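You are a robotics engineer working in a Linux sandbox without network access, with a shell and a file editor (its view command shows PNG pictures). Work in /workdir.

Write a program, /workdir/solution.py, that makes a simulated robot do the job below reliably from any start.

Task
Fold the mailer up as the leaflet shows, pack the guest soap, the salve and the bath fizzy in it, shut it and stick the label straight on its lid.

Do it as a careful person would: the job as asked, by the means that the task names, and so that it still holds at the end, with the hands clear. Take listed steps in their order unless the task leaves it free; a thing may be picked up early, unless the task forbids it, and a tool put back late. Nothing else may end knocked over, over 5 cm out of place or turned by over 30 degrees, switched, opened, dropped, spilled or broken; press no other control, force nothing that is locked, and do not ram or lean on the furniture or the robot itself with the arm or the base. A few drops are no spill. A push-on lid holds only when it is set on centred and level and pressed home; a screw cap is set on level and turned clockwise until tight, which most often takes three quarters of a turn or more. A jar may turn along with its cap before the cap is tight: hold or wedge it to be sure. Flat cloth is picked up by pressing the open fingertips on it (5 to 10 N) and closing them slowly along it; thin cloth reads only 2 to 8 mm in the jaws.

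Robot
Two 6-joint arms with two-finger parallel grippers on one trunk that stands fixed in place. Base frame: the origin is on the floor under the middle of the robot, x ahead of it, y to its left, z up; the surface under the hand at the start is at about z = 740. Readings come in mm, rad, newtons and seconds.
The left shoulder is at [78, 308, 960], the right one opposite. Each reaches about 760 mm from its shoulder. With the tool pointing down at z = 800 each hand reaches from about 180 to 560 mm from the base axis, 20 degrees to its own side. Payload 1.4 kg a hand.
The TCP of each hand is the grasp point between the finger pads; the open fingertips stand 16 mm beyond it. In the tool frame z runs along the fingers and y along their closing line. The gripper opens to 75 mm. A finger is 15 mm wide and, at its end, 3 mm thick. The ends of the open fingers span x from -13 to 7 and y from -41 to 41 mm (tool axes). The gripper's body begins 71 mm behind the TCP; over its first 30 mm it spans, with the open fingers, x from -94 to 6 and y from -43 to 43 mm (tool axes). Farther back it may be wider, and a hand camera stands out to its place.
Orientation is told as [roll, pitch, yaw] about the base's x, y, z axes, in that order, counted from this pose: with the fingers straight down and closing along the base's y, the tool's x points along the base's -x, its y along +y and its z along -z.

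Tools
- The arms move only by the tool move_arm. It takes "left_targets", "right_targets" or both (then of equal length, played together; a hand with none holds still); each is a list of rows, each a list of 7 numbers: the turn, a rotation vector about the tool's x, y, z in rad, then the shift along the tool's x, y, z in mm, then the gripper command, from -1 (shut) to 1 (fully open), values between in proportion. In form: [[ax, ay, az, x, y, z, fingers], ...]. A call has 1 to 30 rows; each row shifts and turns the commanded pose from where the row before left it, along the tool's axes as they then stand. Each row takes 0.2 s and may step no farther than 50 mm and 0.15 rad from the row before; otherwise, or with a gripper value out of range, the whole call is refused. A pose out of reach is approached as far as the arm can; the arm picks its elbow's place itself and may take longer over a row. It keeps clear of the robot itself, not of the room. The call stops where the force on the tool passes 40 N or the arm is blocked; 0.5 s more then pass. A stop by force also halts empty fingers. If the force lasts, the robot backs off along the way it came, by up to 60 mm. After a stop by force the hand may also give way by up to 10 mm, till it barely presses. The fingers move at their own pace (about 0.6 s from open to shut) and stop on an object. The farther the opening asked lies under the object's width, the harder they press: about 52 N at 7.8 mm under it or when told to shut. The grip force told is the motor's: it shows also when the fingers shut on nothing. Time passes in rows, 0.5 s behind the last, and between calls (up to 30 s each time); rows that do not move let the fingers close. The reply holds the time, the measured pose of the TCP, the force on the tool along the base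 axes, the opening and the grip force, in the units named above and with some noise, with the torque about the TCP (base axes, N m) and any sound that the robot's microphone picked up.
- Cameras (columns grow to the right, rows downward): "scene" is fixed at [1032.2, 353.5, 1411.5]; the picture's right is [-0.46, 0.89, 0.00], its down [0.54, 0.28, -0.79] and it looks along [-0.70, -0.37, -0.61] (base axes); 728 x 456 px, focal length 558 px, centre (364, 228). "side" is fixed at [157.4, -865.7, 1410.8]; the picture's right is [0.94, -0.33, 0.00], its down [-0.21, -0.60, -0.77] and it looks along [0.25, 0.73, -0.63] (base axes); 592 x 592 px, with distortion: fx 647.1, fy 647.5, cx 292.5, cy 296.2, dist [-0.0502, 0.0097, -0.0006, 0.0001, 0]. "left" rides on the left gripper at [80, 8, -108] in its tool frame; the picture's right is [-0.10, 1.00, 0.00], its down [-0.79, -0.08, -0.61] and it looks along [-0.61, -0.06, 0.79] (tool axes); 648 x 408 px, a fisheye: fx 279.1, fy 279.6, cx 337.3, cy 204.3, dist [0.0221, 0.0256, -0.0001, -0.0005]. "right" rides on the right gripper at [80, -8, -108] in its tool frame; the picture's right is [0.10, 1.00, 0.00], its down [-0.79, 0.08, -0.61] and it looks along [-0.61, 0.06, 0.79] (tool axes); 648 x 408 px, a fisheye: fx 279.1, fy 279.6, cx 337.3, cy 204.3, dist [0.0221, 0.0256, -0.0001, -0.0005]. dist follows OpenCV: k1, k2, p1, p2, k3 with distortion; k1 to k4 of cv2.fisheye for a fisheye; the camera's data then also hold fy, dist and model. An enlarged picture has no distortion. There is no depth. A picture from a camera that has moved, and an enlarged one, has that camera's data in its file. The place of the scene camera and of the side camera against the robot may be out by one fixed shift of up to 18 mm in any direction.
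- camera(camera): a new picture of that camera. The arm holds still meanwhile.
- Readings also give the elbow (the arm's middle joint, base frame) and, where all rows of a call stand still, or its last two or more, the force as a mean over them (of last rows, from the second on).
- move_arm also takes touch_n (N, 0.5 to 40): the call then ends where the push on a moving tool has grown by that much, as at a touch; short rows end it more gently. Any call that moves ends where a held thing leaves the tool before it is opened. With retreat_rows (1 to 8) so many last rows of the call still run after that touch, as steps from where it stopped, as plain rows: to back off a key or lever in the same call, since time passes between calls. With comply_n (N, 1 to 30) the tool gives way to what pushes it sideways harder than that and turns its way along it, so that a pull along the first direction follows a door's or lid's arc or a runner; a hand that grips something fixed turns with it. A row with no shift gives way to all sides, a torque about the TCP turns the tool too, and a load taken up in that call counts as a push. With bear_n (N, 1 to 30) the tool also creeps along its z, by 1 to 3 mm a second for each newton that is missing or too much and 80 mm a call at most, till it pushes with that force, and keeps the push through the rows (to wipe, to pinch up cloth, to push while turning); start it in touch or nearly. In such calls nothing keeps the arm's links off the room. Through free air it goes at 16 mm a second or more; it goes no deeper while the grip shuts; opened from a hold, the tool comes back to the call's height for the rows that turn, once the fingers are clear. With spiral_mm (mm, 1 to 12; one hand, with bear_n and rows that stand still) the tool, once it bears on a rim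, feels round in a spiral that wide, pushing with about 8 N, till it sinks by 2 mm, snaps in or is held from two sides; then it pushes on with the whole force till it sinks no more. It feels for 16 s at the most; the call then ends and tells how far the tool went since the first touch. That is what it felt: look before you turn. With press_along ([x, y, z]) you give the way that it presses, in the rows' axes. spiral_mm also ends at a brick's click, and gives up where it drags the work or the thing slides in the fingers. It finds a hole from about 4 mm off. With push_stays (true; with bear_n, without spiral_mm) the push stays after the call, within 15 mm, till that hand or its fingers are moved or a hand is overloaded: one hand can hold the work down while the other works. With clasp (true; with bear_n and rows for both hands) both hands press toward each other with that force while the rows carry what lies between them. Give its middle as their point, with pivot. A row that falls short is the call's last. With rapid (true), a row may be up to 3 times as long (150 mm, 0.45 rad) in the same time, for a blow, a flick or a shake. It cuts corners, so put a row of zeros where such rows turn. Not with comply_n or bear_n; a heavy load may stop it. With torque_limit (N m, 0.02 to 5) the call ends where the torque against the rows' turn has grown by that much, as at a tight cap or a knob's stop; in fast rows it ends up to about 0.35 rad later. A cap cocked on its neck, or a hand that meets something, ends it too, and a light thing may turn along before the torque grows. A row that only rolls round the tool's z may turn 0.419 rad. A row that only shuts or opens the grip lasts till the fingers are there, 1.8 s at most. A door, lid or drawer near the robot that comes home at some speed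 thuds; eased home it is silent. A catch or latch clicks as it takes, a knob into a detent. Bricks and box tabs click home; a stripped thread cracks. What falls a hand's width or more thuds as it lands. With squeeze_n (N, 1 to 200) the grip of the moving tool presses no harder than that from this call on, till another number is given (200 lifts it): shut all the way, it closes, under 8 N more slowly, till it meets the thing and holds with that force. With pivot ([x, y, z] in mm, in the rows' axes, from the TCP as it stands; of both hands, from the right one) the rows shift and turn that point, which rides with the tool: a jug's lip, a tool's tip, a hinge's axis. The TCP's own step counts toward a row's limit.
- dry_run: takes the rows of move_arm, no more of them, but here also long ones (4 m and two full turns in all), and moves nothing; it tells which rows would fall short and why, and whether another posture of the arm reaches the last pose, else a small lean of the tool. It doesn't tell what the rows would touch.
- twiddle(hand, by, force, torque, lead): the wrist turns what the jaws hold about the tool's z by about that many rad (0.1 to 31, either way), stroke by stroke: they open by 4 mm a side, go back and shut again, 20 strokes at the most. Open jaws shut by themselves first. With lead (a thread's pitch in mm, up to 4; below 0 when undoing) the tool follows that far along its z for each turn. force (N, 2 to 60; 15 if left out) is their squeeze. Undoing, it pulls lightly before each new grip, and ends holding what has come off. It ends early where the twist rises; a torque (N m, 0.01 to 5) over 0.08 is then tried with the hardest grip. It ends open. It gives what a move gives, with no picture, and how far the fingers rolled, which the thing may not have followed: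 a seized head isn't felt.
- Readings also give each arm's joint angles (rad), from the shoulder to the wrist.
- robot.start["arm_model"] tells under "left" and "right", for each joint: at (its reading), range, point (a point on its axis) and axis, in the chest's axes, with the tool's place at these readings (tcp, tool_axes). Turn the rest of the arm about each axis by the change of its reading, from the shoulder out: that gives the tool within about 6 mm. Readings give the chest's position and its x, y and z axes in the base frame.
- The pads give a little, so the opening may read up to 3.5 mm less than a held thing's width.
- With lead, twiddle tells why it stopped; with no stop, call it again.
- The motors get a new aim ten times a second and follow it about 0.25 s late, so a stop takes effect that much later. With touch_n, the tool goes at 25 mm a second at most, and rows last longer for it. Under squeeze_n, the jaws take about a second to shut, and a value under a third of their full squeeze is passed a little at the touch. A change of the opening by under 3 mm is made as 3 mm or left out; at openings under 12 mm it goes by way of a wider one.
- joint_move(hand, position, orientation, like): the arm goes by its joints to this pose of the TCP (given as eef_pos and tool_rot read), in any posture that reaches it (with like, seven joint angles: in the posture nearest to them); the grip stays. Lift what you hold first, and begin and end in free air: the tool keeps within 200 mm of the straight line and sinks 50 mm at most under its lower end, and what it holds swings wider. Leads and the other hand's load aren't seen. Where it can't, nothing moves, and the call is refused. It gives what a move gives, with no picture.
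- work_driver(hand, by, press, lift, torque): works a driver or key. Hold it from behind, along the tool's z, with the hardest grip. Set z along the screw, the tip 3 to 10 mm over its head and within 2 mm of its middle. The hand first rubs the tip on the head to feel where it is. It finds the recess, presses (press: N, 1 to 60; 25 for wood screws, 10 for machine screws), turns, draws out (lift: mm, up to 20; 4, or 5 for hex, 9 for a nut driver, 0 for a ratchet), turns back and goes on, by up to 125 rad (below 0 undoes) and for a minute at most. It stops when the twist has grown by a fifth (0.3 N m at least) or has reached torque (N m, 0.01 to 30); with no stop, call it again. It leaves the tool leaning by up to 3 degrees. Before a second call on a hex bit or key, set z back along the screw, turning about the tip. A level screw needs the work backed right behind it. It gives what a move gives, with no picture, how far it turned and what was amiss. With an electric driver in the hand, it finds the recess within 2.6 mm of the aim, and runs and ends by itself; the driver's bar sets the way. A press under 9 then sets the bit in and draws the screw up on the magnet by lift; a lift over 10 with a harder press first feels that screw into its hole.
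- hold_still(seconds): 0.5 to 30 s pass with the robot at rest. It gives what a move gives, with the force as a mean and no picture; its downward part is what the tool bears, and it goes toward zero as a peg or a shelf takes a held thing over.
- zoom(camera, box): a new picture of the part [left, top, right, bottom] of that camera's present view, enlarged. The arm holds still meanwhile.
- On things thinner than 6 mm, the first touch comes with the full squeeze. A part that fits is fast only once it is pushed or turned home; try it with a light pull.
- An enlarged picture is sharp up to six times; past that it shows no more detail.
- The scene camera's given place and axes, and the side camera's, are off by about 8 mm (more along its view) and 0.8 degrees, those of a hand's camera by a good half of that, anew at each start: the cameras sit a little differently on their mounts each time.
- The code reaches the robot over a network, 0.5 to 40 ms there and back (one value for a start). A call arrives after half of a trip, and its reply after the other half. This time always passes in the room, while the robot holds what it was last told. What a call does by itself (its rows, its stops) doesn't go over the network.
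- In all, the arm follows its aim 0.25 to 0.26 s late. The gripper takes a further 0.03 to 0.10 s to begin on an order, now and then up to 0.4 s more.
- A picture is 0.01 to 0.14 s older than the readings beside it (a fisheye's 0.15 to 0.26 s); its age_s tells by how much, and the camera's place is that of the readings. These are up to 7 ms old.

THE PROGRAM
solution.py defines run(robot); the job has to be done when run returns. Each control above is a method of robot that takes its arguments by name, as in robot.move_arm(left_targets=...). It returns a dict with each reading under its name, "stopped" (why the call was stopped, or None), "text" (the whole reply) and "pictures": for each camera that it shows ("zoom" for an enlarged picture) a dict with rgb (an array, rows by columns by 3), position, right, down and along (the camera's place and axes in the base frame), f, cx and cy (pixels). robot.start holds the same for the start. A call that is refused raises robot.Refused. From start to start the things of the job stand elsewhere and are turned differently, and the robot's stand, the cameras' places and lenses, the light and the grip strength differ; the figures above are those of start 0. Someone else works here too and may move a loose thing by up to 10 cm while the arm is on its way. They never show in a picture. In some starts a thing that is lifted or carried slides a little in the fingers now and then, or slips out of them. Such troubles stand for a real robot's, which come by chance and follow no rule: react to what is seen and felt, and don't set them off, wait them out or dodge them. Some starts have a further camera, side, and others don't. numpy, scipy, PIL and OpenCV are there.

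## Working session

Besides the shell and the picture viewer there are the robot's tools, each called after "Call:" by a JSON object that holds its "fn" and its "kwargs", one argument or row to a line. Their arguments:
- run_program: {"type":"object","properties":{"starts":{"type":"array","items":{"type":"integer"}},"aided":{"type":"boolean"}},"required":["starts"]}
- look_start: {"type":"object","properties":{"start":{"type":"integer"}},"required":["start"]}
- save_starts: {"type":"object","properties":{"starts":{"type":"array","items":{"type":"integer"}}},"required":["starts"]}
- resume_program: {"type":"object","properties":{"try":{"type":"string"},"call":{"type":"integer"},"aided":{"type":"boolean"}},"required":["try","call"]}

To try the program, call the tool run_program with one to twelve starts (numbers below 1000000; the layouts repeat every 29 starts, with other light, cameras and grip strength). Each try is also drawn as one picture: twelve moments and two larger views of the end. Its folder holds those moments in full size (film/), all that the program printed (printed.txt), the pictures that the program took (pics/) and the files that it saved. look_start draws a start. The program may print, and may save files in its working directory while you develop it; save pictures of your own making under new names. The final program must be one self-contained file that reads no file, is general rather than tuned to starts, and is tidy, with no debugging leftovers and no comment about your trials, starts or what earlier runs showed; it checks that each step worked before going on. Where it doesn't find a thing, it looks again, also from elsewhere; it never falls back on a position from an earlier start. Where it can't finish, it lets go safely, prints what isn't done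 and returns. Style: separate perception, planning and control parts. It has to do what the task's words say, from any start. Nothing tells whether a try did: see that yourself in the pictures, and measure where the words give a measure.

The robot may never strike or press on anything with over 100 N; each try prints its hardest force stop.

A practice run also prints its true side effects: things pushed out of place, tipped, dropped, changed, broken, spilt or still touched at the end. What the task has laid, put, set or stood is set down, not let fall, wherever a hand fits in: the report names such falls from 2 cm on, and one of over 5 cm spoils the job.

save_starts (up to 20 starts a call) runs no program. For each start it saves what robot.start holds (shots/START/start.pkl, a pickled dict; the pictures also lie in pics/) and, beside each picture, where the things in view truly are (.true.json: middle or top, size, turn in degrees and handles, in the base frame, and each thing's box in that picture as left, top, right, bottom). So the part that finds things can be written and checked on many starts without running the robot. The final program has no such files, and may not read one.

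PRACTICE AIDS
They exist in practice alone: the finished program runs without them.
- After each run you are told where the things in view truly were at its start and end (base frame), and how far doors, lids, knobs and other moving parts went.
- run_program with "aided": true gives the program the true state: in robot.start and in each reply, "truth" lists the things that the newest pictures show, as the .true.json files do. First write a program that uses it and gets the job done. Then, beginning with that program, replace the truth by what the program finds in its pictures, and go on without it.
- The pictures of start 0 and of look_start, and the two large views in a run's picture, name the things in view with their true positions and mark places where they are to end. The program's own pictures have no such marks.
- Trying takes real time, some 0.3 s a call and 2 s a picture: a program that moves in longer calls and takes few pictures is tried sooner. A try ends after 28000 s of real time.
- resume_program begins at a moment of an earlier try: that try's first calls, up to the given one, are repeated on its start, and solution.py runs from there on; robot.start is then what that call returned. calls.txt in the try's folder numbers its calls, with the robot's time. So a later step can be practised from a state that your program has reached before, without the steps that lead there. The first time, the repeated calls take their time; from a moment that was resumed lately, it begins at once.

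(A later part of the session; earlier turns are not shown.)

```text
truly, at the end (base frame, mm): mailer middle [487.0, -6.0, 741.0], turned -90.0 degrees; guest soap middle [345.0, 284.0, 757.0], turned 123.0 degrees; mailer inside top [491.0, -6.0, 743.0], turned -90.0 degrees; salve middle [422.0, 290.0, 756.0], turned 115.0 degrees; bath fizzy middle [430.0, 371.0, 756.0], turned -60.0 degrees; label middle [373.0, -353.0, 815.0], turned -110.0 degrees; gift order tray middle [393.0, 312.0, 747.0], turned 120.0 degrees; mailer left lid wing middle [545.0, 102.0, 855.0], turned to 0.1 degrees (shut 90.0, open 0.0); label feeder middle [409.0, -366.0, 777.0], turned -110.0 degrees; mailer left wall top middle [487.0, 89.0, 800.0], turned to 80.6 degrees (shut 90.0, open 0.0); mailer left outer wall middle [487.0, 93.0, 771.0], turned to 89.6 degrees (shut 90.0, open 0.0); mailer left front ear middle [455.0, 89.0, 770.0], turned to 89.5 degrees (shut 90.0, open 0.0); mailer left inner wall middle [487.0, 86.0, 772.0], turned to 98.6 degrees (shut 90.0, open 0.0); mailer tuck flap middle [547.0, -6.0, 935.0], turned to 0.1 degrees (shut 90.0, open 0.0); mailer lid middle [545.0, -6.0, 854.0], turned to 0.2 degrees (shut 90.0, open 0.0); mailer right wall top middle [487.0, -101.0, 800.0], turned to 80.2 degrees (shut 90.0, open 0.0)
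truly, parts that move: mailer left lid wing turns from 90 (shut) to 0 (open) degrees: 0 at the start, 0 to 0.1 on the way, 0.1 at the end; mailer left back ear turns from 90 (shut) to 0 (open) degrees: 0 at the start, 0 to 125 on the way, 89.5 at the end; mailer left inner wall turns from 90 (shut) to 0 (open) degrees: 0 at the start, -1.5 to 107.9 on the way, 98.6 at the end; mailer left wall top turns from 90 (shut) to 0 (open) degrees: 0 at the start, -2 to 99.2 on the way, 80.6 at the end; mailer lid turns from 90 (shut) to 0 (open) degrees: -0 at the start, -1.7 to 5.8 on the way, 0.2 at the end; mailer tuck flap turns from 90 (shut) to 0 (open) degrees: -0 at the start, -0 to 0.1 on the way, 0.1 at the end; mailer left outer wall turns from 90 (shut) to 0 (open) degrees: -0 at the start, -5.4 to 90.4 on the way, 89.6 at the end; mailer back wall turns from 90 (shut) to 0 (open) degrees: -0 at the start, -0 to 88.8 on the way, 88.8 at the end

start 98: the program ran to its end; ended at 899 s after 604 calls; force stops 0; side effects: none; picture: runs/107_start98/film.png
truly, at the start (base frame, mm): mailer middle [260.0, -120.0, 741.0], turned -80.0 degrees; guest soap middle [545.0, 230.0, 757.0], turned -123.0 degrees; mailer inside top [264.0, -120.0, 743.0], turned -80.0 degrees; salve middle [508.0, 298.0, 756.0], turned -131.0 degrees; bath fizzy middle [431.0, 272.0, 756.0], turned 54.0 degrees; label middle [358.0, -508.0, 815.0], turned -59.0 degrees; mailer left inner wall middle [228.0, 69.0, 741.0], turned to 0.0 degrees (shut 90.0, open 0.0); mailer left back ear middle [323.0, 12.0, 741.0], turned to 0.0 degrees (shut 90.0, open 0.0); mailer left wall top middle [234.0, 37.0, 741.0], turned to 0.0 degrees (shut 90.0, open 0.0); mailer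 left outer wall middle [239.0, 5.0, 741.0], turned to -0.0 degrees (shut 90.0, open 0.0); mailer back wall middle [345.0, -106.0, 741.0], turned to -0.0 degrees (shut 90.0, open 0.0); mailer left lid wing middle [410.0, 15.0, 741.0], turned to 0.0 degrees (shut 90.0, open 0.0); mailer right back ear middle [363.0, -224.0, 741.0], turned to 0.0 degrees (shut 90.0, open 0.0); mailer right outer wall middle [281.0, -246.0, 741.0], turned to -0.0 degrees (shut 90.0, open 0.0); mailer front wall middle [176.0, -135.0, 741.0], turned to 0.0 degrees (shut 90.0, open 0.0); mailer right wall top middle [287.0, -278.0, 741.0], turned to 0.0 degrees (shut 90.0, open 0.0)
truly, at the end (base frame, mm): mailer middle [407.0, 2.0, 741.0], turned -81.0 degrees; label middle [407.0, -16.0, 799.0], turned -81.0 degrees; label feeder middle [391.0, -489.0, 777.0], turned -59.0 degrees; mailer left wall top middle [391.0, 96.0, 800.0], turned to 80.5 degrees (shut 90.0, open 0.0); mailer left front ear middle [360.0, 91.0, 770.0], turned to 89.5 degrees (shut 90.0, open 0.0); mailer right wall top middle [423.0, -91.0, 800.0], turned to 81.6 degrees (shut 90.0, open 0.0); mailer left outer wall middle [391.0, 100.0, 771.0], turned to 89.6 degrees (shut 90.0, open 0.0); mailer right front ear middle [391.0, -97.0, 770.0], turned to 89.5 degrees (shut 90.0, open 0.0); mailer left inner wall middle [392.0, 93.0, 772.0], turned to 98.7 degrees (shut 90.0, open 0.0); mailer left lid wing middle [393.0, 89.0, 776.0], turned to 89.4 degrees (shut 90.0, open 0.0); gift order tray middle [501.0, 263.0, 747.0], turned -126.0 degrees; mailer right outer wall middle [423.0, -95.0, 771.0], turned to 89.6 degrees (shut 90.0, open 0.0); mailer right inner wall middle [422.0, -88.0, 772.0], turned to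 97.6 degrees (shut 90.0, open 0.0); mailer right lid wing middle [422.0, -83.0, 776.0], turned to 90.3 degrees (shut 90.0, open 0.0); body lotion bottle middle [267.0, 614.0, 842.0], turned 1.0 degrees; body lotion bottle middle [384.0, 611.0, 842.0], turned -2.0 degrees
truly, parts that move: mailer left inner wall turns from 90 (shut) to 0 (open) degrees: 0 at the start, -1.4 to 109.8 on the way, 98.7 at the end; mailer left back ear turns from 90 (shut) to 0 (open) degrees: 0 at the start, -0.1 to 130.7 on the way, 89.5 at the end; mailer left wall top turns from 90 (shut) to 0 (open) degrees: 0 at the start, -2 to 98.9 on the way, 80.5 at the end; mailer left outer wall turns from 90 (shut) to 0 (open) degrees: -0 at the start, -6.3 to 90.4 on the way, 89.6 at the end; mailer back wall turns from 90 (shut) to 0 (open) degrees: -0 at the start, -0 to 91.3 on the way, 91.2 at the end; mailer left lid wing turns from 90 (shut) to 0 (open) degrees: 0 at the start, 0 to 160.6 on the way, 89.4 at the end; mailer right back ear turns from 90 (shut) to 0 (open) degrees: 0 at the start, 0 to 136.4 on the way, 89.5 at the end; mailer right outer wall turns from 90 (shut) to 0 (open) degrees: -0 at the start, -6.3 to 90.4 on the way, 89.6 at the end

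start 99: the program ran to its end; ended at 857 s after 573 calls; force stops 0; side effects: none; picture: runs/107_start99/film.png
truly, at the start (base frame, mm): mailer middle [384.0, -6.0, 741.0], turned -85.0 degrees; guest soap middle [316.0, 332.0, 757.0], turned 109.0 degrees; mailer inside top [388.0, -5.0, 743.0], turned -85.0 degrees; salve middle [393.0, 320.0, 756.0], turned 101.0 degrees; bath fizzy middle [419.0, 397.0, 756.0], turned -74.0 degrees; label middle [420.0, -360.0, 815.0], turned -58.0 degrees; mailer left inner wall middle [367.0, 185.0, 741.0], turned to 0.0 degrees (shut 90.0, open 0.0); gift order tray middle [369.0, 348.0, 747.0], turned 106.0 degrees; mailer left wall top middle [370.0, 153.0, 741.0], turned to 0.0 degrees (shut 90.0, open 0.0); mailer left outer wall middle [373.0, 121.0, 741.0], turned to -0.0 degrees (shut 90.0, open 0.0); mailer front wall middle [299.0, -13.0, 741.0], turned to 0.0 degrees (shut 90.0, open 0.0); mailer left front ear middle [289.0, 106.0, 741.0], turned to -0.0 degrees (shut 90.0, open 0.0); mailer right front ear middle [310.0, -133.0, 741.0], turned to -0.0 degrees (shut 90.0, open 0.0); mailer left back ear middle [457.0, 121.0, 741.0], turned to 0.0 degrees (shut 90.0, open 0.0); mailer right outer wall middle [395.0, -133.0, 741.0], turned to -0.0 degrees (shut 90.0, open 0.0); mailer right wall top middle [397.0, -165.0, 741.0], turned to 0.0 degrees (shut 90.0, open 0.0)
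truly, at the end (base frame, mm): mailer middle [401.0, -5.0, 741.0], turned -87.0 degrees; label middle [403.0, -26.0, 799.0], turned -86.0 degrees; gift order tray middle [369.0, 348.0, 747.0], turned 106.0 degrees; label feeder middle [452.0, -340.0, 777.0], turned -58.0 degrees; mailer left wall top middle [395.0, 90.0, 800.0], turned to 80.6 degrees (shut 90.0, open 0.0); mailer right wall top middle [406.0, -100.0, 800.0], turned to 81.1 degrees (shut 90.0, open 0.0); mailer right front ear middle [374.0, -102.0, 769.0], turned to 89.5 degrees (shut 90.0, open 0.0); mailer left outer wall middle [395.0, 93.0, 771.0], turned to 89.6 degrees (shut 90.0, open 0.0); mailer right outer wall middle [406.0, -103.0, 771.0], turned to 89.6 degrees (shut 90.0, open 0.0); mailer left inner wall middle [396.0, 86.0, 772.0], turned to 98.6 degrees (shut 90.0, open 0.0); mailer left lid wing middle [396.0, 82.0, 776.0], turned to 89.9 degrees (shut 90.0, open 0.0); mailer right inner wall middle [406.0, -96.0, 772.0], turned to 98.1 degrees (shut 90.0, open 0.0); mailer right lid wing middle [406.0, -92.0, 776.0], turned to 90.7 degrees (shut 90.0, open 0.0); mailer front wall middle [344.0, -8.0, 770.0], turned to 89.3 degrees (shut 90.0, open 0.0); mailer tuck flap middle [347.0, -8.0, 769.0], turned to 88.3 degrees (shut 90.0, open 0.0); mailer lid middle [401.0, -5.0, 797.0], turned to 91.3 degrees (shut 90.0, open 0.0)
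truly, parts that move: mailer left inner wall turns from 90 (shut) to 0 (open) degrees: 0 at the start, -0.9 to 109 on the way, 98.6 at the end; mailer left wall top turns from 90 (shut) to 0 (open) degrees: 0 at the start, -1.5 to 98.9 on the way, 80.6 at the end; mailer left outer wall turns from 90 (shut) to 0 (open) degrees: -0 at the start, -5.1 to 90.4 on the way, 89.6 at the end; mailer front wall turns from 90 (shut) to 0 (open) degrees: 0 at the start, 0 to 97.6 on the way, 89.3 at the end; mailer left front ear turns from 90 (shut) to 0 (open) degrees: -0 at the start, -1.2 to 138.7 on the way, 89.5 at the end; mailer right front ear turns from 90 (shut) to 0 (open) degrees: -0 at the start, -0 to 154.8 on the way, 89.5 at the end; mailer left back ear turns from 90 (shut) to 0 (open) degrees: 0 at the start, 0 to 129.1 on the way, 89.5 at the end; mailer right outer wall turns from 90 (shut) to 0 (open) degrees: -0 at the start, -6.1 to 90.4 on the way, 89.6 at the end

start 101: the program ran to its end; ended at 402 s after 258 calls; force stops 0; side effects: wj mailer left front ear is still touched; picture: runs/107_start101/film.png
truly, at the start (base frame, mm): mailer middle [417.0, -109.0, 741.0], turned -101.0 degrees; guest soap middle [441.0, 313.0, 757.0], turned 26.0 degrees; mailer inside top [421.0, -110.0, 743.0], turned -101.0 degrees; salve middle [438.0, 236.0, 756.0], turned 18.0 degrees; bath fizzy middle [517.0, 218.0, 756.0], turned -157.0 degrees; label middle [548.0, -496.0, 815.0], turned -74.0 degrees; body lotion bottle middle [299.0, 616.0, 842.0], turned 0.0 degrees; body lotion bottle middle [182.0, 611.0, 842.0], turned 1.0 degrees; body wash bottle middle [299.0, 618.0, 1155.0], turned 3.0 degrees; body lotion bottle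 middle [417.0, 614.0, 842.0], turned 1.0 degrees; mailer front wall middle [333.0, -93.0, 741.0], turned to 0.0 degrees (shut 90.0, open 0.0); body lotion bottle middle [359.0, 656.0, 842.0], turned 7.0 degrees; body wash bottle middle [183.0, 619.0, 1155.0], turned 0.0 degrees; body lotion bottle middle [124.0, 656.0, 842.0], turned 5.0 degrees; body wash bottle middle [241.0, 663.0, 1155.0], turned 1.0 degrees; mailer right front ear middle [312.0, -211.0, 741.0], turned to -0.0 degrees (shut 90.0, open 0.0)
truly, at the end (base frame, mm): mailer middle [378.0, -109.0, 742.0], turned -97.0 degrees; guest soap middle [441.0, 314.0, 757.0], turned 26.0 degrees; mailer inside top [382.0, -109.0, 743.0], turned -97.0 degrees; salve middle [438.0, 237.0, 756.0], turned 18.0 degrees; bath fizzy middle [516.0, 219.0, 756.0], turned -157.0 degrees; label middle [548.0, -496.0, 815.0], turned -74.0 degrees; mailer left front ear middle [359.0, -10.0, 770.0], turned to 89.6 degrees (shut 90.0, open 0.0); mailer left outer wall middle [395.0, 18.0, 742.0], turned to 0.3 degrees (shut 90.0, open 0.0); mailer left back ear middle [447.0, -15.0, 778.0], turned to 73.2 degrees (shut 90.0, open 0.0); mailer left wall top middle [399.0, 50.0, 742.0], turned to -0.1 degrees (shut 90.0, open 0.0); mailer right inner wall middle [353.0, -299.0, 742.0], turned to -0.0 degrees (shut 90.0, open 0.0); mailer left inner wall middle [403.0, 81.0, 742.0], turned to 0.0 degrees (shut 90.0, open 0.0); mailer right wall top middle [357.0, -267.0, 742.0], turned to 0.2 degrees (shut 90.0, open 0.0); mailer front wall middle [322.0, -101.0, 770.0], turned to 88.6 degrees (shut 90.0, open 0.0); mailer right outer wall middle [362.0, -235.0, 742.0], turned to 0.2 degrees (shut 90.0, open 0.0); mailer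 back wall middle [453.0, -119.0, 764.0], turned to 50.8 degrees (shut 90.0, open 0.0)
truly, parts that move: mailer front wall turns from 90 (shut) to 0 (open) degrees: 0 at the start, 0 to 96.9 on the way, 88.6 at the end; mailer right front ear turns from 90 (shut) to 0 (open) degrees: -0 at the start, -0 to 157.9 on the way, 91.2 at the end; mailer right inner wall turns from 90 (shut) to 0 (open) degrees: 0 at the start, 0 to 0 on the way, -0 at the end; mailer right wall top turns from 90 (shut) to 0 (open) degrees: 0 at the start, 0 to 0.2 on the way, 0.2 at the end; mailer right outer wall turns from 90 (shut) to 0 (open) degrees: -0 at the start, -0 to 1.2 on the way, 0.2 at the end; mailer right back ear turns from 90 (shut) to 0 (open) degrees: 0 at the start, 0 to 132.3 on the way, 76.1 at the end; mailer left front ear turns from 90 (shut) to 0 (open) degrees: -0 at the start, -0 to 139 on the way, 89.6 at the end; mailer left outer wall turns from 90 (shut) to 0 (open) degrees: -0 at the start, -0 to 2.3 on the way, 0.3 at the end

start 102: the program ran to its end; ended at 948 s after 627 calls; force stops 0; side effects: none; picture: runs/107_start102/film.png
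truly, at the start (base frame, mm): mailer middle [287.0, -198.0, 741.0], turned -57.0 degrees; guest soap middle [476.0, 254.0, 757.0], turned 7.0 degrees; mailer inside top [291.0, -196.0, 743.0], turned -57.0 degrees; salve middle [449.0, 182.0, 756.0], turned -1.0 degrees; bath fizzy middle [518.0, 140.0, 756.0], turned -176.0 degrees; label middle [448.0, -500.0, 815.0], turned -82.0 degrees; body lotion bottle middle [267.0, 564.0, 842.0], turned 1.0 degrees; body lotion bottle middle [384.0, 561.0, 842.0], turned -2.0 degrees; body lotion bottle middle [327.0, 606.0, 842.0], turned 4.0 degrees; body wash bottle middle [268.0, 568.0, 1155.0], turned -3.0 degrees; body lotion bottle middle [210.0, 606.0, 842.0], turned 7.0 degrees; body lotion bottle middle [149.0, 566.0, 842.0], turned 0.0 degrees; mailer back wall middle [359.0, -151.0, 741.0], turned to -0.0 degrees (shut 90.0, open 0.0); body wash bottle middle [385.0, 572.0, 1155.0], turned 0.0 degrees; body wash bottle middle [326.0, 613.0, 1155.0], turned 7.0 degrees; mailer right back ear middle [424.0, -252.0, 741.0], turned to 0.0 degrees (shut 90.0, open 0.0)
truly, at the end (base frame, mm): mailer middle [379.0, -37.0, 741.0], turned -85.0 degrees; label middle [381.0, -56.0, 799.0], turned -83.0 degrees; mailer right wall top middle [386.0, -132.0, 800.0], turned to 80.4 degrees (shut 90.0, open 0.0); mailer right front ear middle [354.0, -134.0, 770.0], turned to 89.5 degrees (shut 90.0, open 0.0); mailer right outer wall middle [387.0, -135.0, 771.0], turned to 89.6 degrees (shut 90.0, open 0.0); mailer right inner wall middle [386.0, -128.0, 772.0], turned to 98.8 degrees (shut 90.0, open 0.0); mailer right lid wing middle [386.0, -124.0, 776.0], turned to 90.7 degrees (shut 90.0, open 0.0); gift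 order tray middle [469.0, 221.0, 747.0], turned -6.0 degrees; body lotion bottle middle [267.0, 564.0, 842.0], turned 1.0 degrees; mailer left wall top middle [371.0, 58.0, 800.0], turned to 80.4 degrees (shut 90.0, open 0.0); body wash bottle middle [268.0, 568.0, 1155.0], turned -3.0 degrees; body lotion bottle middle [384.0, 561.0, 842.0], turned -2.0 degrees; mailer left front ear middle [339.0, 55.0, 770.0], turned to 89.5 degrees (shut 90.0, open 0.0); body wash bottle middle [385.0, 572.0, 1155.0], turned 0.0 degrees; mailer left outer wall middle [371.0, 61.0, 771.0], turned to 89.6 degrees (shut 90.0, open 0.0); mailer left inner wall middle [371.0, 54.0, 772.0], turned to 98.8 degrees (shut 90.0, open 0.0)
truly, parts that move: mailer back wall turns from 90 (shut) to 0 (open) degrees: -0 at the start, -0 to 91.3 on the way, 91.3 at the end; mailer right back ear turns from 90 (shut) to 0 (open) degrees: 0 at the start, 0 to 135.4 on the way, 89.5 at the end; mailer right front ear turns from 90 (shut) to 0 (open) degrees: -0 at the start, -0 to 159.4 on the way, 89.5 at the end; mailer right outer wall turns from 90 (shut) to 0 (open) degrees: -0 at the start, -4.6 to 90.4 on the way, 89.6 at the end; mailer right wall top turns from 90 (shut) to 0 (open) degrees: 0 at the start, -1.3 to 99 on the way, 80.4 at the end; mailer front wall turns from 90 (shut) to 0 (open) degrees: 0 at the start, 0 to 97.2 on the way, 89.1 at the end; mailer right inner wall turns from 90 (shut) to 0 (open) degrees: 0 at the start, -0.8 to 106.4 on the way, 98.8 at the end; mailer left back ear turns from 90 (shut) to 0 (open) degrees: 0 at the start, -0.6 to 130.6 on the way, 89.5 at the end

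start 103: the program ran to its end; ended at 884 s after 580 calls; force stops 0; side effects: none; picture: runs/107_start103/film.png
truly, at the start (base frame, mm): mailer middle [432.0, -14.0, 741.0], turned -86.0 degrees; guest soap middle [553.0, 353.0, 757.0], turned 9.0 degrees; mailer inside top [436.0, -13.0, 743.0], turned -86.0 degrees; salve middle [527.0, 280.0, 756.0], turned 1.0 degrees; bath fizzy middle [598.0, 240.0, 756.0], turned -174.0 degrees; label middle [525.0, -378.0, 815.0], turned -122.0 degrees; body wash bottle middle [249.0, 668.0, 1155.0], turned 3.0 degrees; body wash bottle middle [133.0, 669.0, 1155.0], turned 0.0 degrees; body wash bottle middle [368.0, 668.0, 1155.0], turned -3.0 degrees; body lotion bottle middle [249.0, 666.0, 842.0], turned 0.0 degrees; body wash bottle middle [191.0, 713.0, 1155.0], turned 1.0 degrees; body wash bottle middle [308.0, 713.0, 1155.0], turned -1.0 degrees; body lotion bottle middle [132.0, 661.0, 842.0], turned 1.0 degrees; body lotion bottle middle [367.0, 664.0, 842.0], turned 1.0 degrees; body lotion bottle middle [309.0, 706.0, 842.0], turned 7.0 degrees; body wash bottle middle [426.0, 713.0, 1155.0], turned 7.0 degrees
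truly, at the end (base frame, mm): mailer middle [384.0, 2.0, 741.0], turned -89.0 degrees; label middle [386.0, -20.0, 799.0], turned -88.0 degrees; mailer right wall top middle [385.0, -93.0, 800.0], turned to 80.9 degrees (shut 90.0, open 0.0); mailer left wall top middle [383.0, 98.0, 800.0], turned to 80.4 degrees (shut 90.0, open 0.0); mailer left front ear middle [351.0, 97.0, 770.0], turned to 89.5 degrees (shut 90.0, open 0.0); mailer right outer wall middle [385.0, -96.0, 771.0], turned to 89.6 degrees (shut 90.0, open 0.0); mailer left outer wall middle [382.0, 101.0, 771.0], turned to 89.6 degrees (shut 90.0, open 0.0); mailer right inner wall middle [385.0, -89.0, 772.0], turned to 98.3 degrees (shut 90.0, open 0.0); mailer left inner wall middle [383.0, 94.0, 772.0], turned to 98.8 degrees (shut 90.0, open 0.0); mailer right lid wing middle [385.0, -84.0, 776.0], turned to 91.4 degrees (shut 90.0, open 0.0); mailer left lid wing middle [383.0, 89.0, 776.0], turned to 89.9 degrees (shut 90.0, open 0.0); label feeder middle [557.0, -399.0, 777.0], turned -122.0 degrees; gift order tray middle [559.0, 298.0, 747.0], turned 6.0 degrees; mailer lid middle [384.0, 2.0, 797.0], turned to 91.1 degrees (shut 90.0, open 0.0); mailer front wall middle [327.0, 2.0, 770.0], turned to 89.2 degrees (shut 90.0, open 0.0); mailer tuck flap middle [330.0, 2.0, 769.0], turned to 88.5 degrees (shut 90.0, open 0.0)
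truly, parts that move: mailer right front ear turns from 90 (shut) to 0 (open) degrees: -0 at the start, -0 to 154.2 on the way, 89.5 at the end; mailer left inner wall turns from 90 (shut) to 0 (open) degrees: 0 at the start, -1.1 to 107.9 on the way, 98.8 at the end; mailer right inner wall turns from 90 (shut) to 0 (open) degrees: 0 at the start, -0.5 to 104.5 on the way, 98.3 at the end; mailer right wall top turns from 90 (shut) to 0 (open) degrees: 0 at the start, -1 to 98.9 on the way, 80.9 at the end; mailer left wall top turns from 90 (shut) to 0 (open) degrees: 0 at the start, -1.6 to 99.2 on the way, 80.4 at the end; mailer left front ear turns from 90 (shut) to 0 (open) degrees: -0 at the start, -0 to 147.3 on the way, 89.5 at the end; mailer right outer wall turns from 90 (shut) to 0 (open) degrees: -0 at the start, -3.9 to 90.4 on the way, 89.6 at the end; mailer left outer wall turns from 90 (shut) to 0 (open) degrees: -0 at the start, -5.2 to 90.4 on the way, 89.6 at the end

start 104: the program ran to its end; ended at 967 s after 635 calls; force stops 1, the hardest at 44 N; side effects: none; picture: runs/107_start104/film.png
truly, at the start (base frame, mm): mailer middle [214.0, -201.0, 741.0], turned -112.0 degrees; guest soap middle [220.0, 176.0, 757.0], turned 135.0 degrees; mailer inside top [217.0, -203.0, 743.0], turned -112.0 degrees; salve middle [294.0, 199.0, 756.0], turned 127.0 degrees; bath fizzy middle [284.0, 279.0, 756.0], turned -48.0 degrees; label middle [432.0, -520.0, 815.0], turned -56.0 degrees; mailer back wall middle [293.0, -233.0, 741.0], turned to -0.0 degrees (shut 90.0, open 0.0); mailer lid middle [371.0, -265.0, 741.0], turned to -0.0 degrees (shut 90.0, open 0.0); mailer left back ear middle [337.0, -122.0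, 741.0], turned to 0.0 degrees (shut 90.0, open 0.0); mailer left lid wing middle [412.0, -165.0, 741.0], turned to 0.0 degrees (shut 90.0, open 0.0); mailer left inner wall middle [285.0, -24.0, 741.0], turned to 0.0 degrees (shut 90.0, open 0.0); gift order tray middle [261.0, 213.0, 747.0], turned 132.0 degrees; mailer tuck flap middle [445.0, -295.0, 741.0], turned to -0.0 degrees (shut 90.0, open 0.0); mailer left outer wall middle [261.0, -83.0, 741.0], turned to -0.0 degrees (shut 90.0, open 0.0); mailer left wall top middle [273.0, -53.0, 741.0], turned to 0.0 degrees (shut 90.0, open 0.0); mailer right lid wing middle [331.0, -366.0, 741.0], turned to 0.0 degrees (shut 90.0, open 0.0)
truly, at the end (base frame, mm): mailer middle [415.0, -17.0, 741.0], turned -80.0 degrees; label middle [428.0, -37.0, 799.0], turned -80.0 degrees; gift order tray middle [258.0, 217.0, 747.0], turned 133.0 degrees; mailer right wall top middle [432.0, -111.0, 800.0], turned to 81.7 degrees (shut 90.0, open 0.0); mailer right front ear middle [401.0, -116.0, 769.0], turned to 89.5 degrees (shut 90.0, open 0.0); body lotion bottle middle [334.0, 561.0, 842.0], turned -2.0 degrees; body lotion bottle middle [217.0, 564.0, 842.0], turned 1.0 degrees; mailer right outer wall middle [433.0, -114.0, 771.0], turned to 89.6 degrees (shut 90.0, open 0.0); mailer left wall top middle [398.0, 77.0, 800.0], turned to 89.1 degrees (shut 90.0, open 0.0); mailer right inner wall middle [431.0, -107.0, 772.0], turned to 97.5 degrees (shut 90.0, open 0.0); mailer right lid wing middle [431.0, -102.0, 776.0], turned to 90.2 degrees (shut 90.0, open 0.0); body wash bottle middle [335.0, 572.0, 1155.0], turned 0.0 degrees; body wash bottle middle [218.0, 568.0, 1155.0], turned -3.0 degrees; label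 feeder middle [463.0, -499.0, 777.0], turned -56.0 degrees; mailer left outer wall middle [397.0, 80.0, 771.0], turned to 89.5 degrees (shut 90.0, open 0.0); mailer left inner wall middle [399.0, 73.0, 771.0], turned to 90.2 degrees (shut 90.0, open 0.0)
truly, parts that move: mailer back wall turns from 90 (shut) to 0 (open) degrees: -0 at the start, -0 to 91.3 on the way, 91.2 at the end; mailer lid turns from 90 (shut) to 0 (open) degrees: -0 at the start, -2.1 to 91.3 on the way, 91.2 at the end; mailer left back ear turns from 90 (shut) to 0 (open) degrees: 0 at the start, 0 to 123.9 on the way, 89.5 at the end; mailer left lid wing turns from 90 (shut) to 0 (open) degrees: 0 at the start, 0 to 165 on the way, 89 at the end; mailer left inner wall turns from 90 (shut) to 0 (open) degrees: 0 at the start, -1.4 to 110.1 on the way, 90.2 at the end; mailer tuck flap turns from 90 (shut) to 0 (open) degrees: -0 at the start, -0.2 to 144.3 on the way, 88.3 at the end; mailer left outer wall turns from 90 (shut) to 0 (open) degrees: -0 at the start, -6.1 to 90.4 on the way, 89.5 at the end; mailer left wall top turns from 90 (shut) to 0 (open) degrees: 0 at the start, -2 to 99.4 on the way, 89.1 at the end

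start 105: the program ran to its end; ended at 926 s after 617 calls; force stops 0; side effects: none; picture: runs/107_start105/film.png
truly, at the start (base frame, mm): mailer middle [493.0, -88.0, 741.0], turned -122.0 degrees; guest soap middle [539.0, 281.0, 757.0], turned 161.0 degrees; mailer inside top [496.0, -90.0, 743.0], turned -122.0 degrees; salve middle [596.0, 333.0, 756.0], turned 153.0 degrees; bath fizzy middle [553.0, 402.0, 756.0], turned -22.0 degrees; label middle [501.0, -384.0, 815.0], turned -114.0 degrees; body lotion bottle middle [299.0, 666.0, 842.0], turned 0.0 degrees; body lotion bottle middle [417.0, 664.0, 842.0], turned 1.0 degrees; body lotion bottle middle [182.0, 661.0, 842.0], turned 1.0 degrees; body lotion bottle middle [360.0, 706.0, 842.0], turned 7.0 degrees; mailer right front ear middle [358.0, -144.0, 741.0], turned to -0.0 degrees (shut 90.0, open 0.0); body wash bottle middle [299.0, 667.0, 1155.0], turned 3.0 degrees; mailer front wall middle [421.0, -42.0, 741.0], turned to 0.0 degrees (shut 90.0, open 0.0); body wash bottle middle [418.0, 668.0, 1155.0], turned -3.0 degrees; body wash bottle middle [359.0, 713.0, 1155.0], turned -1.0 degrees; mailer right outer wall middle [425.0, -195.0, 741.0], turned to -0.0 degrees (shut 90.0, open 0.0)
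truly, at the end (base frame, mm): label middle [379.0, -15.0, 799.0], turned -92.0 degrees; mailer left wall top middle [382.0, 96.0, 800.0], turned to 80.6 degrees (shut 90.0, open 0.0); mailer right wall top middle [375.0, -95.0, 800.0], turned to 80.9 degrees (shut 90.0, open 0.0); mailer right front ear middle [343.0, -94.0, 770.0], turned to 89.5 degrees (shut 90.0, open 0.0); mailer left outer wall middle [382.0, 99.0, 771.0], turned to 89.6 degrees (shut 90.0, open 0.0); mailer right outer wall middle [375.0, -98.0, 771.0], turned to 89.6 degrees (shut 90.0, open 0.0); mailer left inner wall middle [382.0, 92.0, 772.0], turned to 98.6 degrees (shut 90.0, open 0.0); mailer left lid wing middle [382.0, 87.0, 776.0], turned to 90.2 degrees (shut 90.0, open 0.0); mailer right inner wall middle [375.0, -91.0, 772.0], turned to 98.3 degrees (shut 90.0, open 0.0); mailer right lid wing middle [376.0, -86.0, 776.0], turned to 91.4 degrees (shut 90.0, open 0.0); label feeder middle [535.0, -400.0, 777.0], turned -114.0 degrees; gift order tray middle [560.0, 332.0, 747.0], turned 158.0 degrees; mailer lid middle [379.0, 0.0, 797.0], turned to 91.1 degrees (shut 90.0, open 0.0); mailer front wall middle [322.0, 2.0, 770.0], turned to 89.2 degrees (shut 90.0, open 0.0); mailer tuck flap middle [325.0, 2.0, 769.0], turned to 88.5 degrees (shut 90.0, open 0.0); body lotion bottle middle [299.0, 666.0, 842.0], turned 0.0 degrees
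truly, parts that move: mailer right front ear turns from 90 (shut) to 0 (open) degrees: -0 at the start, -0 to 151.7 on the way, 89.5 at the end; mailer front wall turns from 90 (shut) to 0 (open) degrees: 0 at the start, 0 to 96.2 on the way, 89.2 at the end; mailer right outer wall turns from 90 (shut) to 0 (open) degrees: -0 at the start, -6.1 to 90.4 on the way, 89.6 at the end; mailer right inner wall turns from 90 (shut) to 0 (open) degrees: 0 at the start, -1.4 to 109.9 on the way, 98.3 at the end; mailer right wall top turns from 90 (shut) to 0 (open) degrees: 0 at the start, -2 to 99.3 on the way, 80.9 at the end; mailer right back ear turns from 90 (shut) to 0 (open) degrees: 0 at the start, 0 to 131.8 on the way, 89.5 at the end; mailer right lid wing turns from 90 (shut) to 0 (open) degrees: 0 at the start, -12.2 to 165.9 on the way, 91.4 at the end; mailer left front ear turns from 90 (shut) to 0 (open) degrees: -0 at the start, -0 to 144.9 on the way, 89.5 at the end

start 106: the program ran to its end; ended at 887 s after 575 calls; force stops 0; side effects: none; picture: runs/107_start106/film.png
truly, at the start (base frame, mm): mailer middle [291.0, -41.0, 741.0], turned -114.0 degrees; guest soap middle [469.0, 232.0, 757.0], turned 118.0 degrees; mailer inside top [295.0, -42.0, 743.0], turned -114.0 degrees; salve middle [546.0, 232.0, 756.0], turned 110.0 degrees; bath fizzy middle [560.0, 312.0, 756.0], turned -65.0 degrees; label middle [415.0, -429.0, 815.0], turned -118.0 degrees; mailer back wall middle [370.0, -76.0, 741.0], turned to -0.0 degrees (shut 90.0, open 0.0); body wash bottle middle [268.0, 618.0, 1155.0], turned -3.0 degrees; mailer right back ear middle [319.0, -184.0, 741.0], turned to 0.0 degrees (shut 90.0, open 0.0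); body lotion bottle middle [267.0, 614.0, 842.0], turned 1.0 degrees; mailer right outer wall middle [239.0, -157.0, 741.0], turned to -0.0 degrees (shut 90.0, open 0.0); mailer right wall top middle [226.0, -186.0, 741.0], turned to 0.0 degrees (shut 90.0, open 0.0); body wash bottle middle [149.0, 617.0, 1155.0], turned 3.0 degrees; mailer lid middle [446.0, -110.0, 741.0], turned to -0.0 degrees (shut 90.0, open 0.0); body lotion bottle middle [149.0, 616.0, 842.0], turned 0.0 degrees; mailer front wall middle [214.0, -6.0, 741.0], turned to 0.0 degrees (shut 90.0, open 0.0)
truly, at the end (base frame, mm): mailer middle [381.0, -27.0, 741.0], turned -90.0 degrees; label middle [384.0, -52.0, 799.0], turned -89.0 degrees; mailer right wall top middle [381.0, -123.0, 800.0], turned to 81.1 degrees (shut 90.0, open 0.0); label feeder middle [449.0, -448.0, 777.0], turned -117.0 degrees; mailer right outer wall middle [381.0, -126.0, 771.0], turned to 89.6 degrees (shut 90.0, open 0.0); mailer right inner wall middle [381.0, -119.0, 772.0], turned to 98.1 degrees (shut 90.0, open 0.0); mailer right lid wing middle [381.0, -114.0, 776.0], turned to 90.8 degrees (shut 90.0, open 0.0); mailer left wall top middle [382.0, 68.0, 800.0], turned to 80.4 degrees (shut 90.0, open 0.0); mailer left front ear middle [350.0, 68.0, 770.0], turned to 89.5 degrees (shut 90.0, open 0.0); mailer left outer wall middle [382.0, 71.0, 771.0], turned to 89.6 degrees (shut 90.0, open 0.0); gift order tray middle [519.0, 270.0, 747.0], turned 111.0 degrees; mailer left inner wall middle [382.0, 64.0, 772.0], turned to 98.8 degrees (shut 90.0, open 0.0); mailer left lid wing middle [382.0, 60.0, 776.0], turned to 89.0 degrees (shut 90.0, open 0.0); body lotion bottle middle [267.0, 614.0,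 842.0], turned 1.0 degrees; mailer lid middle [382.0, -27.0, 797.0], turned to 91.1 degrees (shut 90.0, open 0.0); mailer front wall middle [324.0, -27.0, 770.0], turned to 89.1 degrees (shut 90.0, open 0.0)
truly, parts that move: mailer back wall turns from 90 (shut) to 0 (open) degrees: -0 at the start, -0 to 91.3 on the way, 91.3 at the end; mailer right back ear turns from 90 (shut) to 0 (open) degrees: 0 at the start, 0 to 135.4 on the way, 89.5 at the end; mailer right outer wall turns from 90 (shut) to 0 (open) degrees: -0 at the start, -6 to 90.4 on the way, 89.6 at the end; mailer right wall top turns from 90 (shut) to 0 (open) degrees: 0 at the start, -1.9 to 98.3 on the way, 81.1 at the end; mailer lid turns from 90 (shut) to 0 (open) degrees: -0 at the start, -0.9 to 91.1 on the way, 91.1 at the end; mailer front wall turns from 90 (shut) to 0 (open) degrees: 0 at the start, 0 to 98 on the way, 89.1 at the end; mailer right inner wall turns from 90 (shut) to 0 (open) degrees: 0 at the start, -1.2 to 101.7 on the way, 98.1 at the end; mailer right lid wing turns from 90 (shut) to 0 (open) degrees: 0 at the start, -11.7 to 162.4 on the way, 90.8 at the end
```

```bash
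cd /workdir; ./lg.sh 107 94 place_blank | cut -c1-230 | head -30; echo; ./lg.sh 107 97 fold_left_side | cut -c1-200 | tail -14; echo;  ./lg.sh 107 101 fold_right_ears | cut -c1-200 | tail -24
```

```text
===== place_blank call 93
    plan_place flat 420,-45,-94 (-63) -> 351,-52,-93 (26) 1.4s
#100 place_blank L(-196,0,11) F(-2,0,2) g0.0 R(197,0,12) F(0,0,2) g0.0 
#101 place_blank L(-182,-57,2) F(-4,12,24) g0.0 R(211,-73,1) F(-1,6,13) g0.0 | off 12,-53,-1
#107 place_blank L(-181,-109,9) F(0,0,-2) g0.0 R(212,-91,8) F(-1,2,-3) g0.0 | off 5,-200,-22 z-3 tilt3
   !![108] heard: thud, thud
#108 place_blank L(-182,-110,85) F(0,1,-3) g0.0 R(212,-92,82) F(0,2,-3) g0.0 | off -31,-272,39 z-541 tilt108
FAILED place_blank the mailer doesn't look as it should
#128 at L(-182,-110,85) F(0,1,-3) g0.0 R(212,-92,82) F(-1,2,-3) g0.0 | off -31,-272,40 z-542 tilt108

    find_goods {'bath fizzy': '432,364,0', 'guest soap': '346,278,122', 'salve': '424,284,0'}
    fit guest soap None
    find_goods {'bath fizzy': '433,365,0', 'salve': '422,285,0'}
    find_goods {'bath fizzy': '430,363,0', 'salve': '422,283,0'}
    find_goods {'bath fizzy': '433,365,0', 'guest soap': '346,278,123', 'salve': '424,286,0'}
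    fit guest soap None
    find_goods {'bath fizzy': '433,365,0', 'salve': '423,286,0'}
    find_goods {'bath fizzy': '432,364,0', 'guest soap': '669,238,-42', 'salve': '424,284,0'}
    fit guest soap None
    find_goods {'bath fizzy': '432,364,0', 'salve': '422,287,0'}
    find_goods {'bath fizzy': '432,366,0', 'salve': '424,285,0'}
    find_goods {'bath fizzy': '432,366,0', 'guest soap': '346,279,122', 'salve': '424,284,0'}
FAILED pack the guest soap isn't packed
#388 at L(-311,-40,152) F(0,-1,-2) g0.0 R(301,-197,221) F(0,4,0) g0.0 

#204 press_ears R(71,35,74) F(1,-2,2) g24.5 
#205 press_ears R(72,-5,49) F(-1,-3,12) g23.8 | back=82 
#210   observe press_ears None 389,-107,-96 moved -1,0,0 back=90(82)  
#211 press_ears R(70,36,73) F(-1,-2,0) g24.5 | back=46 | off 2,0,0
#212 press_ears R(70,32,74) F(0,-2,3) g24.5 | off 2,0,0
#213 press_ears R(72,-5,49) F(0,0,14) g23.8 | back=80 | off 2,0,0
#218   observe press_ears None 389,-107,-96 moved 0,0,0 back=86(80)  
#219 leave_front_wall L(-87,-63,71) F(1,1,-3) g43.6 
===== fold_left_ears call 220
#226   observe fold_ears left 389,-107,-96 moved 0,0,0 back=86(80)  
#227 fold_ears L(-74,-28,31) F(-6,-6,2) g0.0 | lfe=139 
#228 held L(-74,-27,31) F(-5,-4,1) g0.0 R(72,-5,49) F(0,-1,14) g23.8 
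#229 fold_ears L(-165,-33,132) F(1,-1,-3) g0.0 | lid=8 
#235   observe fold_ears left 389,-107,-96 moved 0,0,0 back=84(80)  
#236 fold_ears L(-73,29,37) F(-3,-3,3) g0.0 | lbe=126 lfe=81 | off 1,-2,1
#237 held L(-73,29,37) F(-2,-3,2) g0.0 R(72,-5,49) F(0,-1,13) g23.8 | off 1,-2,1
#238 fold_ears L(-171,18,130) F(1,0,-4) g0.0 | off 1,-2,1
#244   observe fold_left_ears left 388,-107,-95 moved 0,-2,1   
#245 fold_left_ears L(-97,2,7) F(-1,-2,2) g2.2 | lfe=89 lbe=87 | off 0,2,0
#247 fold_left_ears R(99,-1,105) F(2,5,-2) g24.5 | lbe=73 | off 0,2,-1
===== fold_right_side call 248
#254   observe check_walls right 391,-108,-96 moved 1,3,-1 back=56(51)  
FAILED fold_right_side the front and back walls aren't held up
#254 at L(-98,-2,7) F(0,-3,1) g2.2 R(209,1,69) F(-1,-3,-1) g40.0 | back=51 | off 0,-1,1
```

```bash
cd /workdir; grep -n "def pushing(" -A14 src/20_arm.py; for d in runs/10[67]_start*; do awk -v d=${d#runs/} '/===== place_blank/{p=1} /===== raise_walls/{p=0} p&&/place_blank L/{n++; if(n%4==2||n%4==3) print d, $4,$5,$7,$8,$12,$13} ' $d/log.txt; done | head -60
```

```text
84:def pushing(hand, tip, force):
85-    """The pose to aim at so that the soft joints make fingertips held at `tip` exert `force`."""
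86-    angles = joint_angles(hand, tip)
87-    rest, points, directions = arm_chain(angles)
88-    levers = np.cross(directions, rest[:3, 3] - points) / 1000
89-    torques = levers @ (np.asarray(force) * (1, SIDE[hand], 1))
90-    return tip @ as_right(hand, inverse(rest) @ arm_chain(angles + torques / JOINT_STIFFNESS)[0])
91-
92-
93-class ArmModel:
94-    """Joint offsets, sag and play of one arm, and how its base and its camera really sit."""
95-
96-    SPREAD = np.r_[0.5, 1, 1, 4, 3, 3,                  # joint offsets, degrees
97-                   0.01, 0.1, 0.15, 0.5, 0.3, 0.01,     # sag, degrees per N m
98-                   0.01, 0.01, 0.01, 0.25, 0.25, 0.01,  # play, degrees
106_start100 L(-156,-150,1) F(-3,7,14) R(71,97,2) F(6,-2,5) off -22,-12,38
106_start100 L(-154,-153,7) F(-0,1,-3) R(73,94,5) F(-0,-0,-2) off -21,-13,39
106_start100 L(-189,-26,2) F(-0,6,7) R(199,33,1) F(1,-5,4) off 1,-2,6
106_start100 L(-191,-25,7) F(0,0,-3) R(199,29,6) F(-1,2,-3) off 2,-2,6
106_start65 L(-181,-76,1) F(-2,7,15) R(211,-71,1) F(1,8,13) off 11,-59,1
106_start65 L(-181,-79,6) F(0,1,-3) R(211,-74,7) F(1,-2,-0) off 12,-63,2
106_start65 L(-194,-1,2) F(-2,8,12) R(197,-2,1) F(-1,8,14) off -1,0,1
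106_start65 L(-195,-1,6) F(2,5,-3) R(196,-5,6) F(-0,3,-4) off -1,-3,-0
106_start75 L(-255,-0,2) F(4,4,9) R(38,148,2) F(3,-5,6) off -48,29,9
106_start75 L(-253,0,6) F(1,4,-4) R(38,148,7) F(0,0,-3) off -48,29,9
106_start75 L(-234,11,2) F(7,3,10) R(150,63,3) F(3,-6,6) off -28,28,7
106_start75 L(-233,11,5) F(1,2,-2) R(151,62,8) F(-1,3,-3) off -28,29,7
106_start75 L(-207,9,1) F(1,-6,10) R(185,13,2) F(1,-4,6) off -5,4,0
106_start75 L(-204,7,5) F(0,1,-2) R(187,11,7) F(-1,-1,0) off -6,5,0
106_start76 L(-165,-104,1) F(-2,7,7) R(210,-19,1) F(-5,6,12) off 14,-45,8
106_start76 L(-167,-112,6) F(0,2,-4) R(211,-19,5) F(-3,4,-3) off 16,-49,9
106_start76 L(-180,-109,1) F(-3,7,8) R(206,-23,2) F(-0,6,11) off 7,-50,8
106_start76 L(-179,-116,7) F(0,6,-3) R(205,-22,8) F(-1,2,-3) off 8,-53,9
106_start76 L(-191,-87,2) F(-1,7,11) R(195,-14,3) F(1,-2,3) off -0,-42,8
106_start76 L(-191,-88,7) F(1,1,-2) R(193,-4,9) F(-1,2,-3) off -0,-42,8
106_start77 L(-85,-95,7) F(-0,0,-2) R(185,107,7) F(-2,1,-4) off 24,-20,30
106_start77 L(-85,-96,81) F(0,0,-3) R(186,106,80) F(1,-2,-2) off 24,-20,30
106_start77 L(-187,-28,10) F(1,2,-4) R(202,32,6) F(0,1,-3) off 6,-5,9
106_start77 L(-187,-27,84) F(-0,2,-3) R(202,32,80) F(0,0,-3) off 6,-5,9
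106_start87 L(-255,78,2) F(5,-3,7) R(128,-19,2) F(5,3,12) off -49,19,-12
106_start87 L(-254,77,7) F(-1,-1,-1) R(129,-21,7) F(1,1,-3) off -50,20,-12
106_start87 L(-247,51,2) F(5,1,6) R(143,-19,2) F(6,4,11) off -42,11,-9
106_start87 L(-248,50,7) F(1,1,-2) R(142,-20,7) F(0,-2,0) off -43,11,-9
106_start88 L(-174,38,1) F(-6,-6,6) R(180,-133,0) F(2,5,11) off 2,-37,-20
106_start88 L(-175,37,5) F(1,2,-2) R(179,-134,6) F(1,5,-2) off 2,-38,-20
106_start88 L(-188,1,1) F(-2,8,6) R(201,-17,1) F(-2,7,11) off 2,-7,-2
106_start88 L(-189,0,4) F(-0,2,-3) R(199,-19,5) F(0,-1,-1) off 2,-7,-2
106_start89 L(-211,60,1) F(-5,-4,8) R(143,-129,1) F(5,6,13) off -26,-32,-22
106_start89 L(-211,57,5) F(-1,-0,-2) R(140,-130,6) F(0,-1,-2) off -27,-33,-22
106_start89 L(-200,42,1) F(-4,-6,6) R(178,-88,1) F(3,8,15) off -7,-20,-15
106_start89 L(-197,42,6) F(3,4,-4) R(175,-97,7) F(3,4,-4) off -9,-25,-16
106_start90 L(-154,-56,1) F(-4,-1,10) R(238,-31,1) F(-4,5,8) off 28,-37,3
106_start90 L(-155,-55,6) F(0,2,-3) R(237,-31,7) F(0,2,-2) off 28,-37,3
106_start91 L(-185,-93,1) F(-1,8,13) R(153,108,2) F(2,-6,7) off -9,3,24
106_start91 L(-184,-98,5) F(0,-1,-1) R(153,108,6) F(1,-0,-3) off -8,2,24
106_start93 L(-178,-30,1) F(1,5,4) R(188,101,3) F(2,-7,6) off 6,22,14
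106_start93 L(-179,-29,7) F(-0,1,-3) R(189,99,6) F(-1,2,-3) off 8,21,14
106_start93 L(-195,15,1) F(-3,-4,6) R(196,27,2) F(1,-3,2) off 1,12,1
106_start93 L(-195,12,6) F(2,2,-3) R(196,25,5) F(0,1,-3) off 1,12,1
106_start95 L(-146,85,2) F(-3,-6,6) R(161,-64,1) F(3,8,12) off -15,15,-22
106_start95 L(-146,81,6) F(3,1,-2) R(160,-66,6) F(1,1,-2) off -15,14,-22
106_start95 L(-199,14,1) F(-2,-5,5) R(196,-5,2) F(1,6,13) off 0,3,-1
106_start95 L(-199,11,5) F(1,2,-3) R(195,-4,6) F(0,-0,-2) off 0,3,-1
107_start101 L(-192,-85,1) F(-1,6,10) R(144,-64,1) F(1,9,14) off 2,-59,1
107_start101 L(-192,-91,5) F(1,4,-3) R(145,-71,5) F(-1,1,-3) off 4,-65,1
107_start102 L(-234,110,2) F(-3,-5,7) R(132,-35,2) F(5,4,8) off -44,24,-18
107_start102 L(-233,107,7) F(0,1,-3) R(133,-34,7) F(2,0,-2) off -44,24,-18
107_start102 L(-239,87,-0) F(-3,-5,6) R(140,-33,2) F(4,4,5) off -39,14,-14
107_start102 L(-238,85,4) F(0,-0,-2) R(140,-33,7) F(-0,0,-3) off -40,13,-14
107_start102 L(-201,18,-0) F(-1,-5,3) R(195,21,2) F(0,-2,5) off -0,11,0
107_start102 L(-200,15,4) F(-1,-0,-2) R(194,18,6) F(-0,1,-4) off -0,11,0
107_start103 L(-160,-36,1) F(-3,4,8) R(226,-93,1) F(-0,8,12) off 25,-55,-7
107_start103 L(-160,-36,5) F(0,1,-2) R(224,-95,6) F(0,4,-2) off 25,-57,-7
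107_start103 L(-183,-2,1) F(-5,-2,9) R(207,-20,1) F(-1,6,12) off 7,-9,-2
107_start103 L(-184,-3,5) F(1,6,-2) R(205,-22,7) F(-0,5,-3) off 8,-11,-2
```

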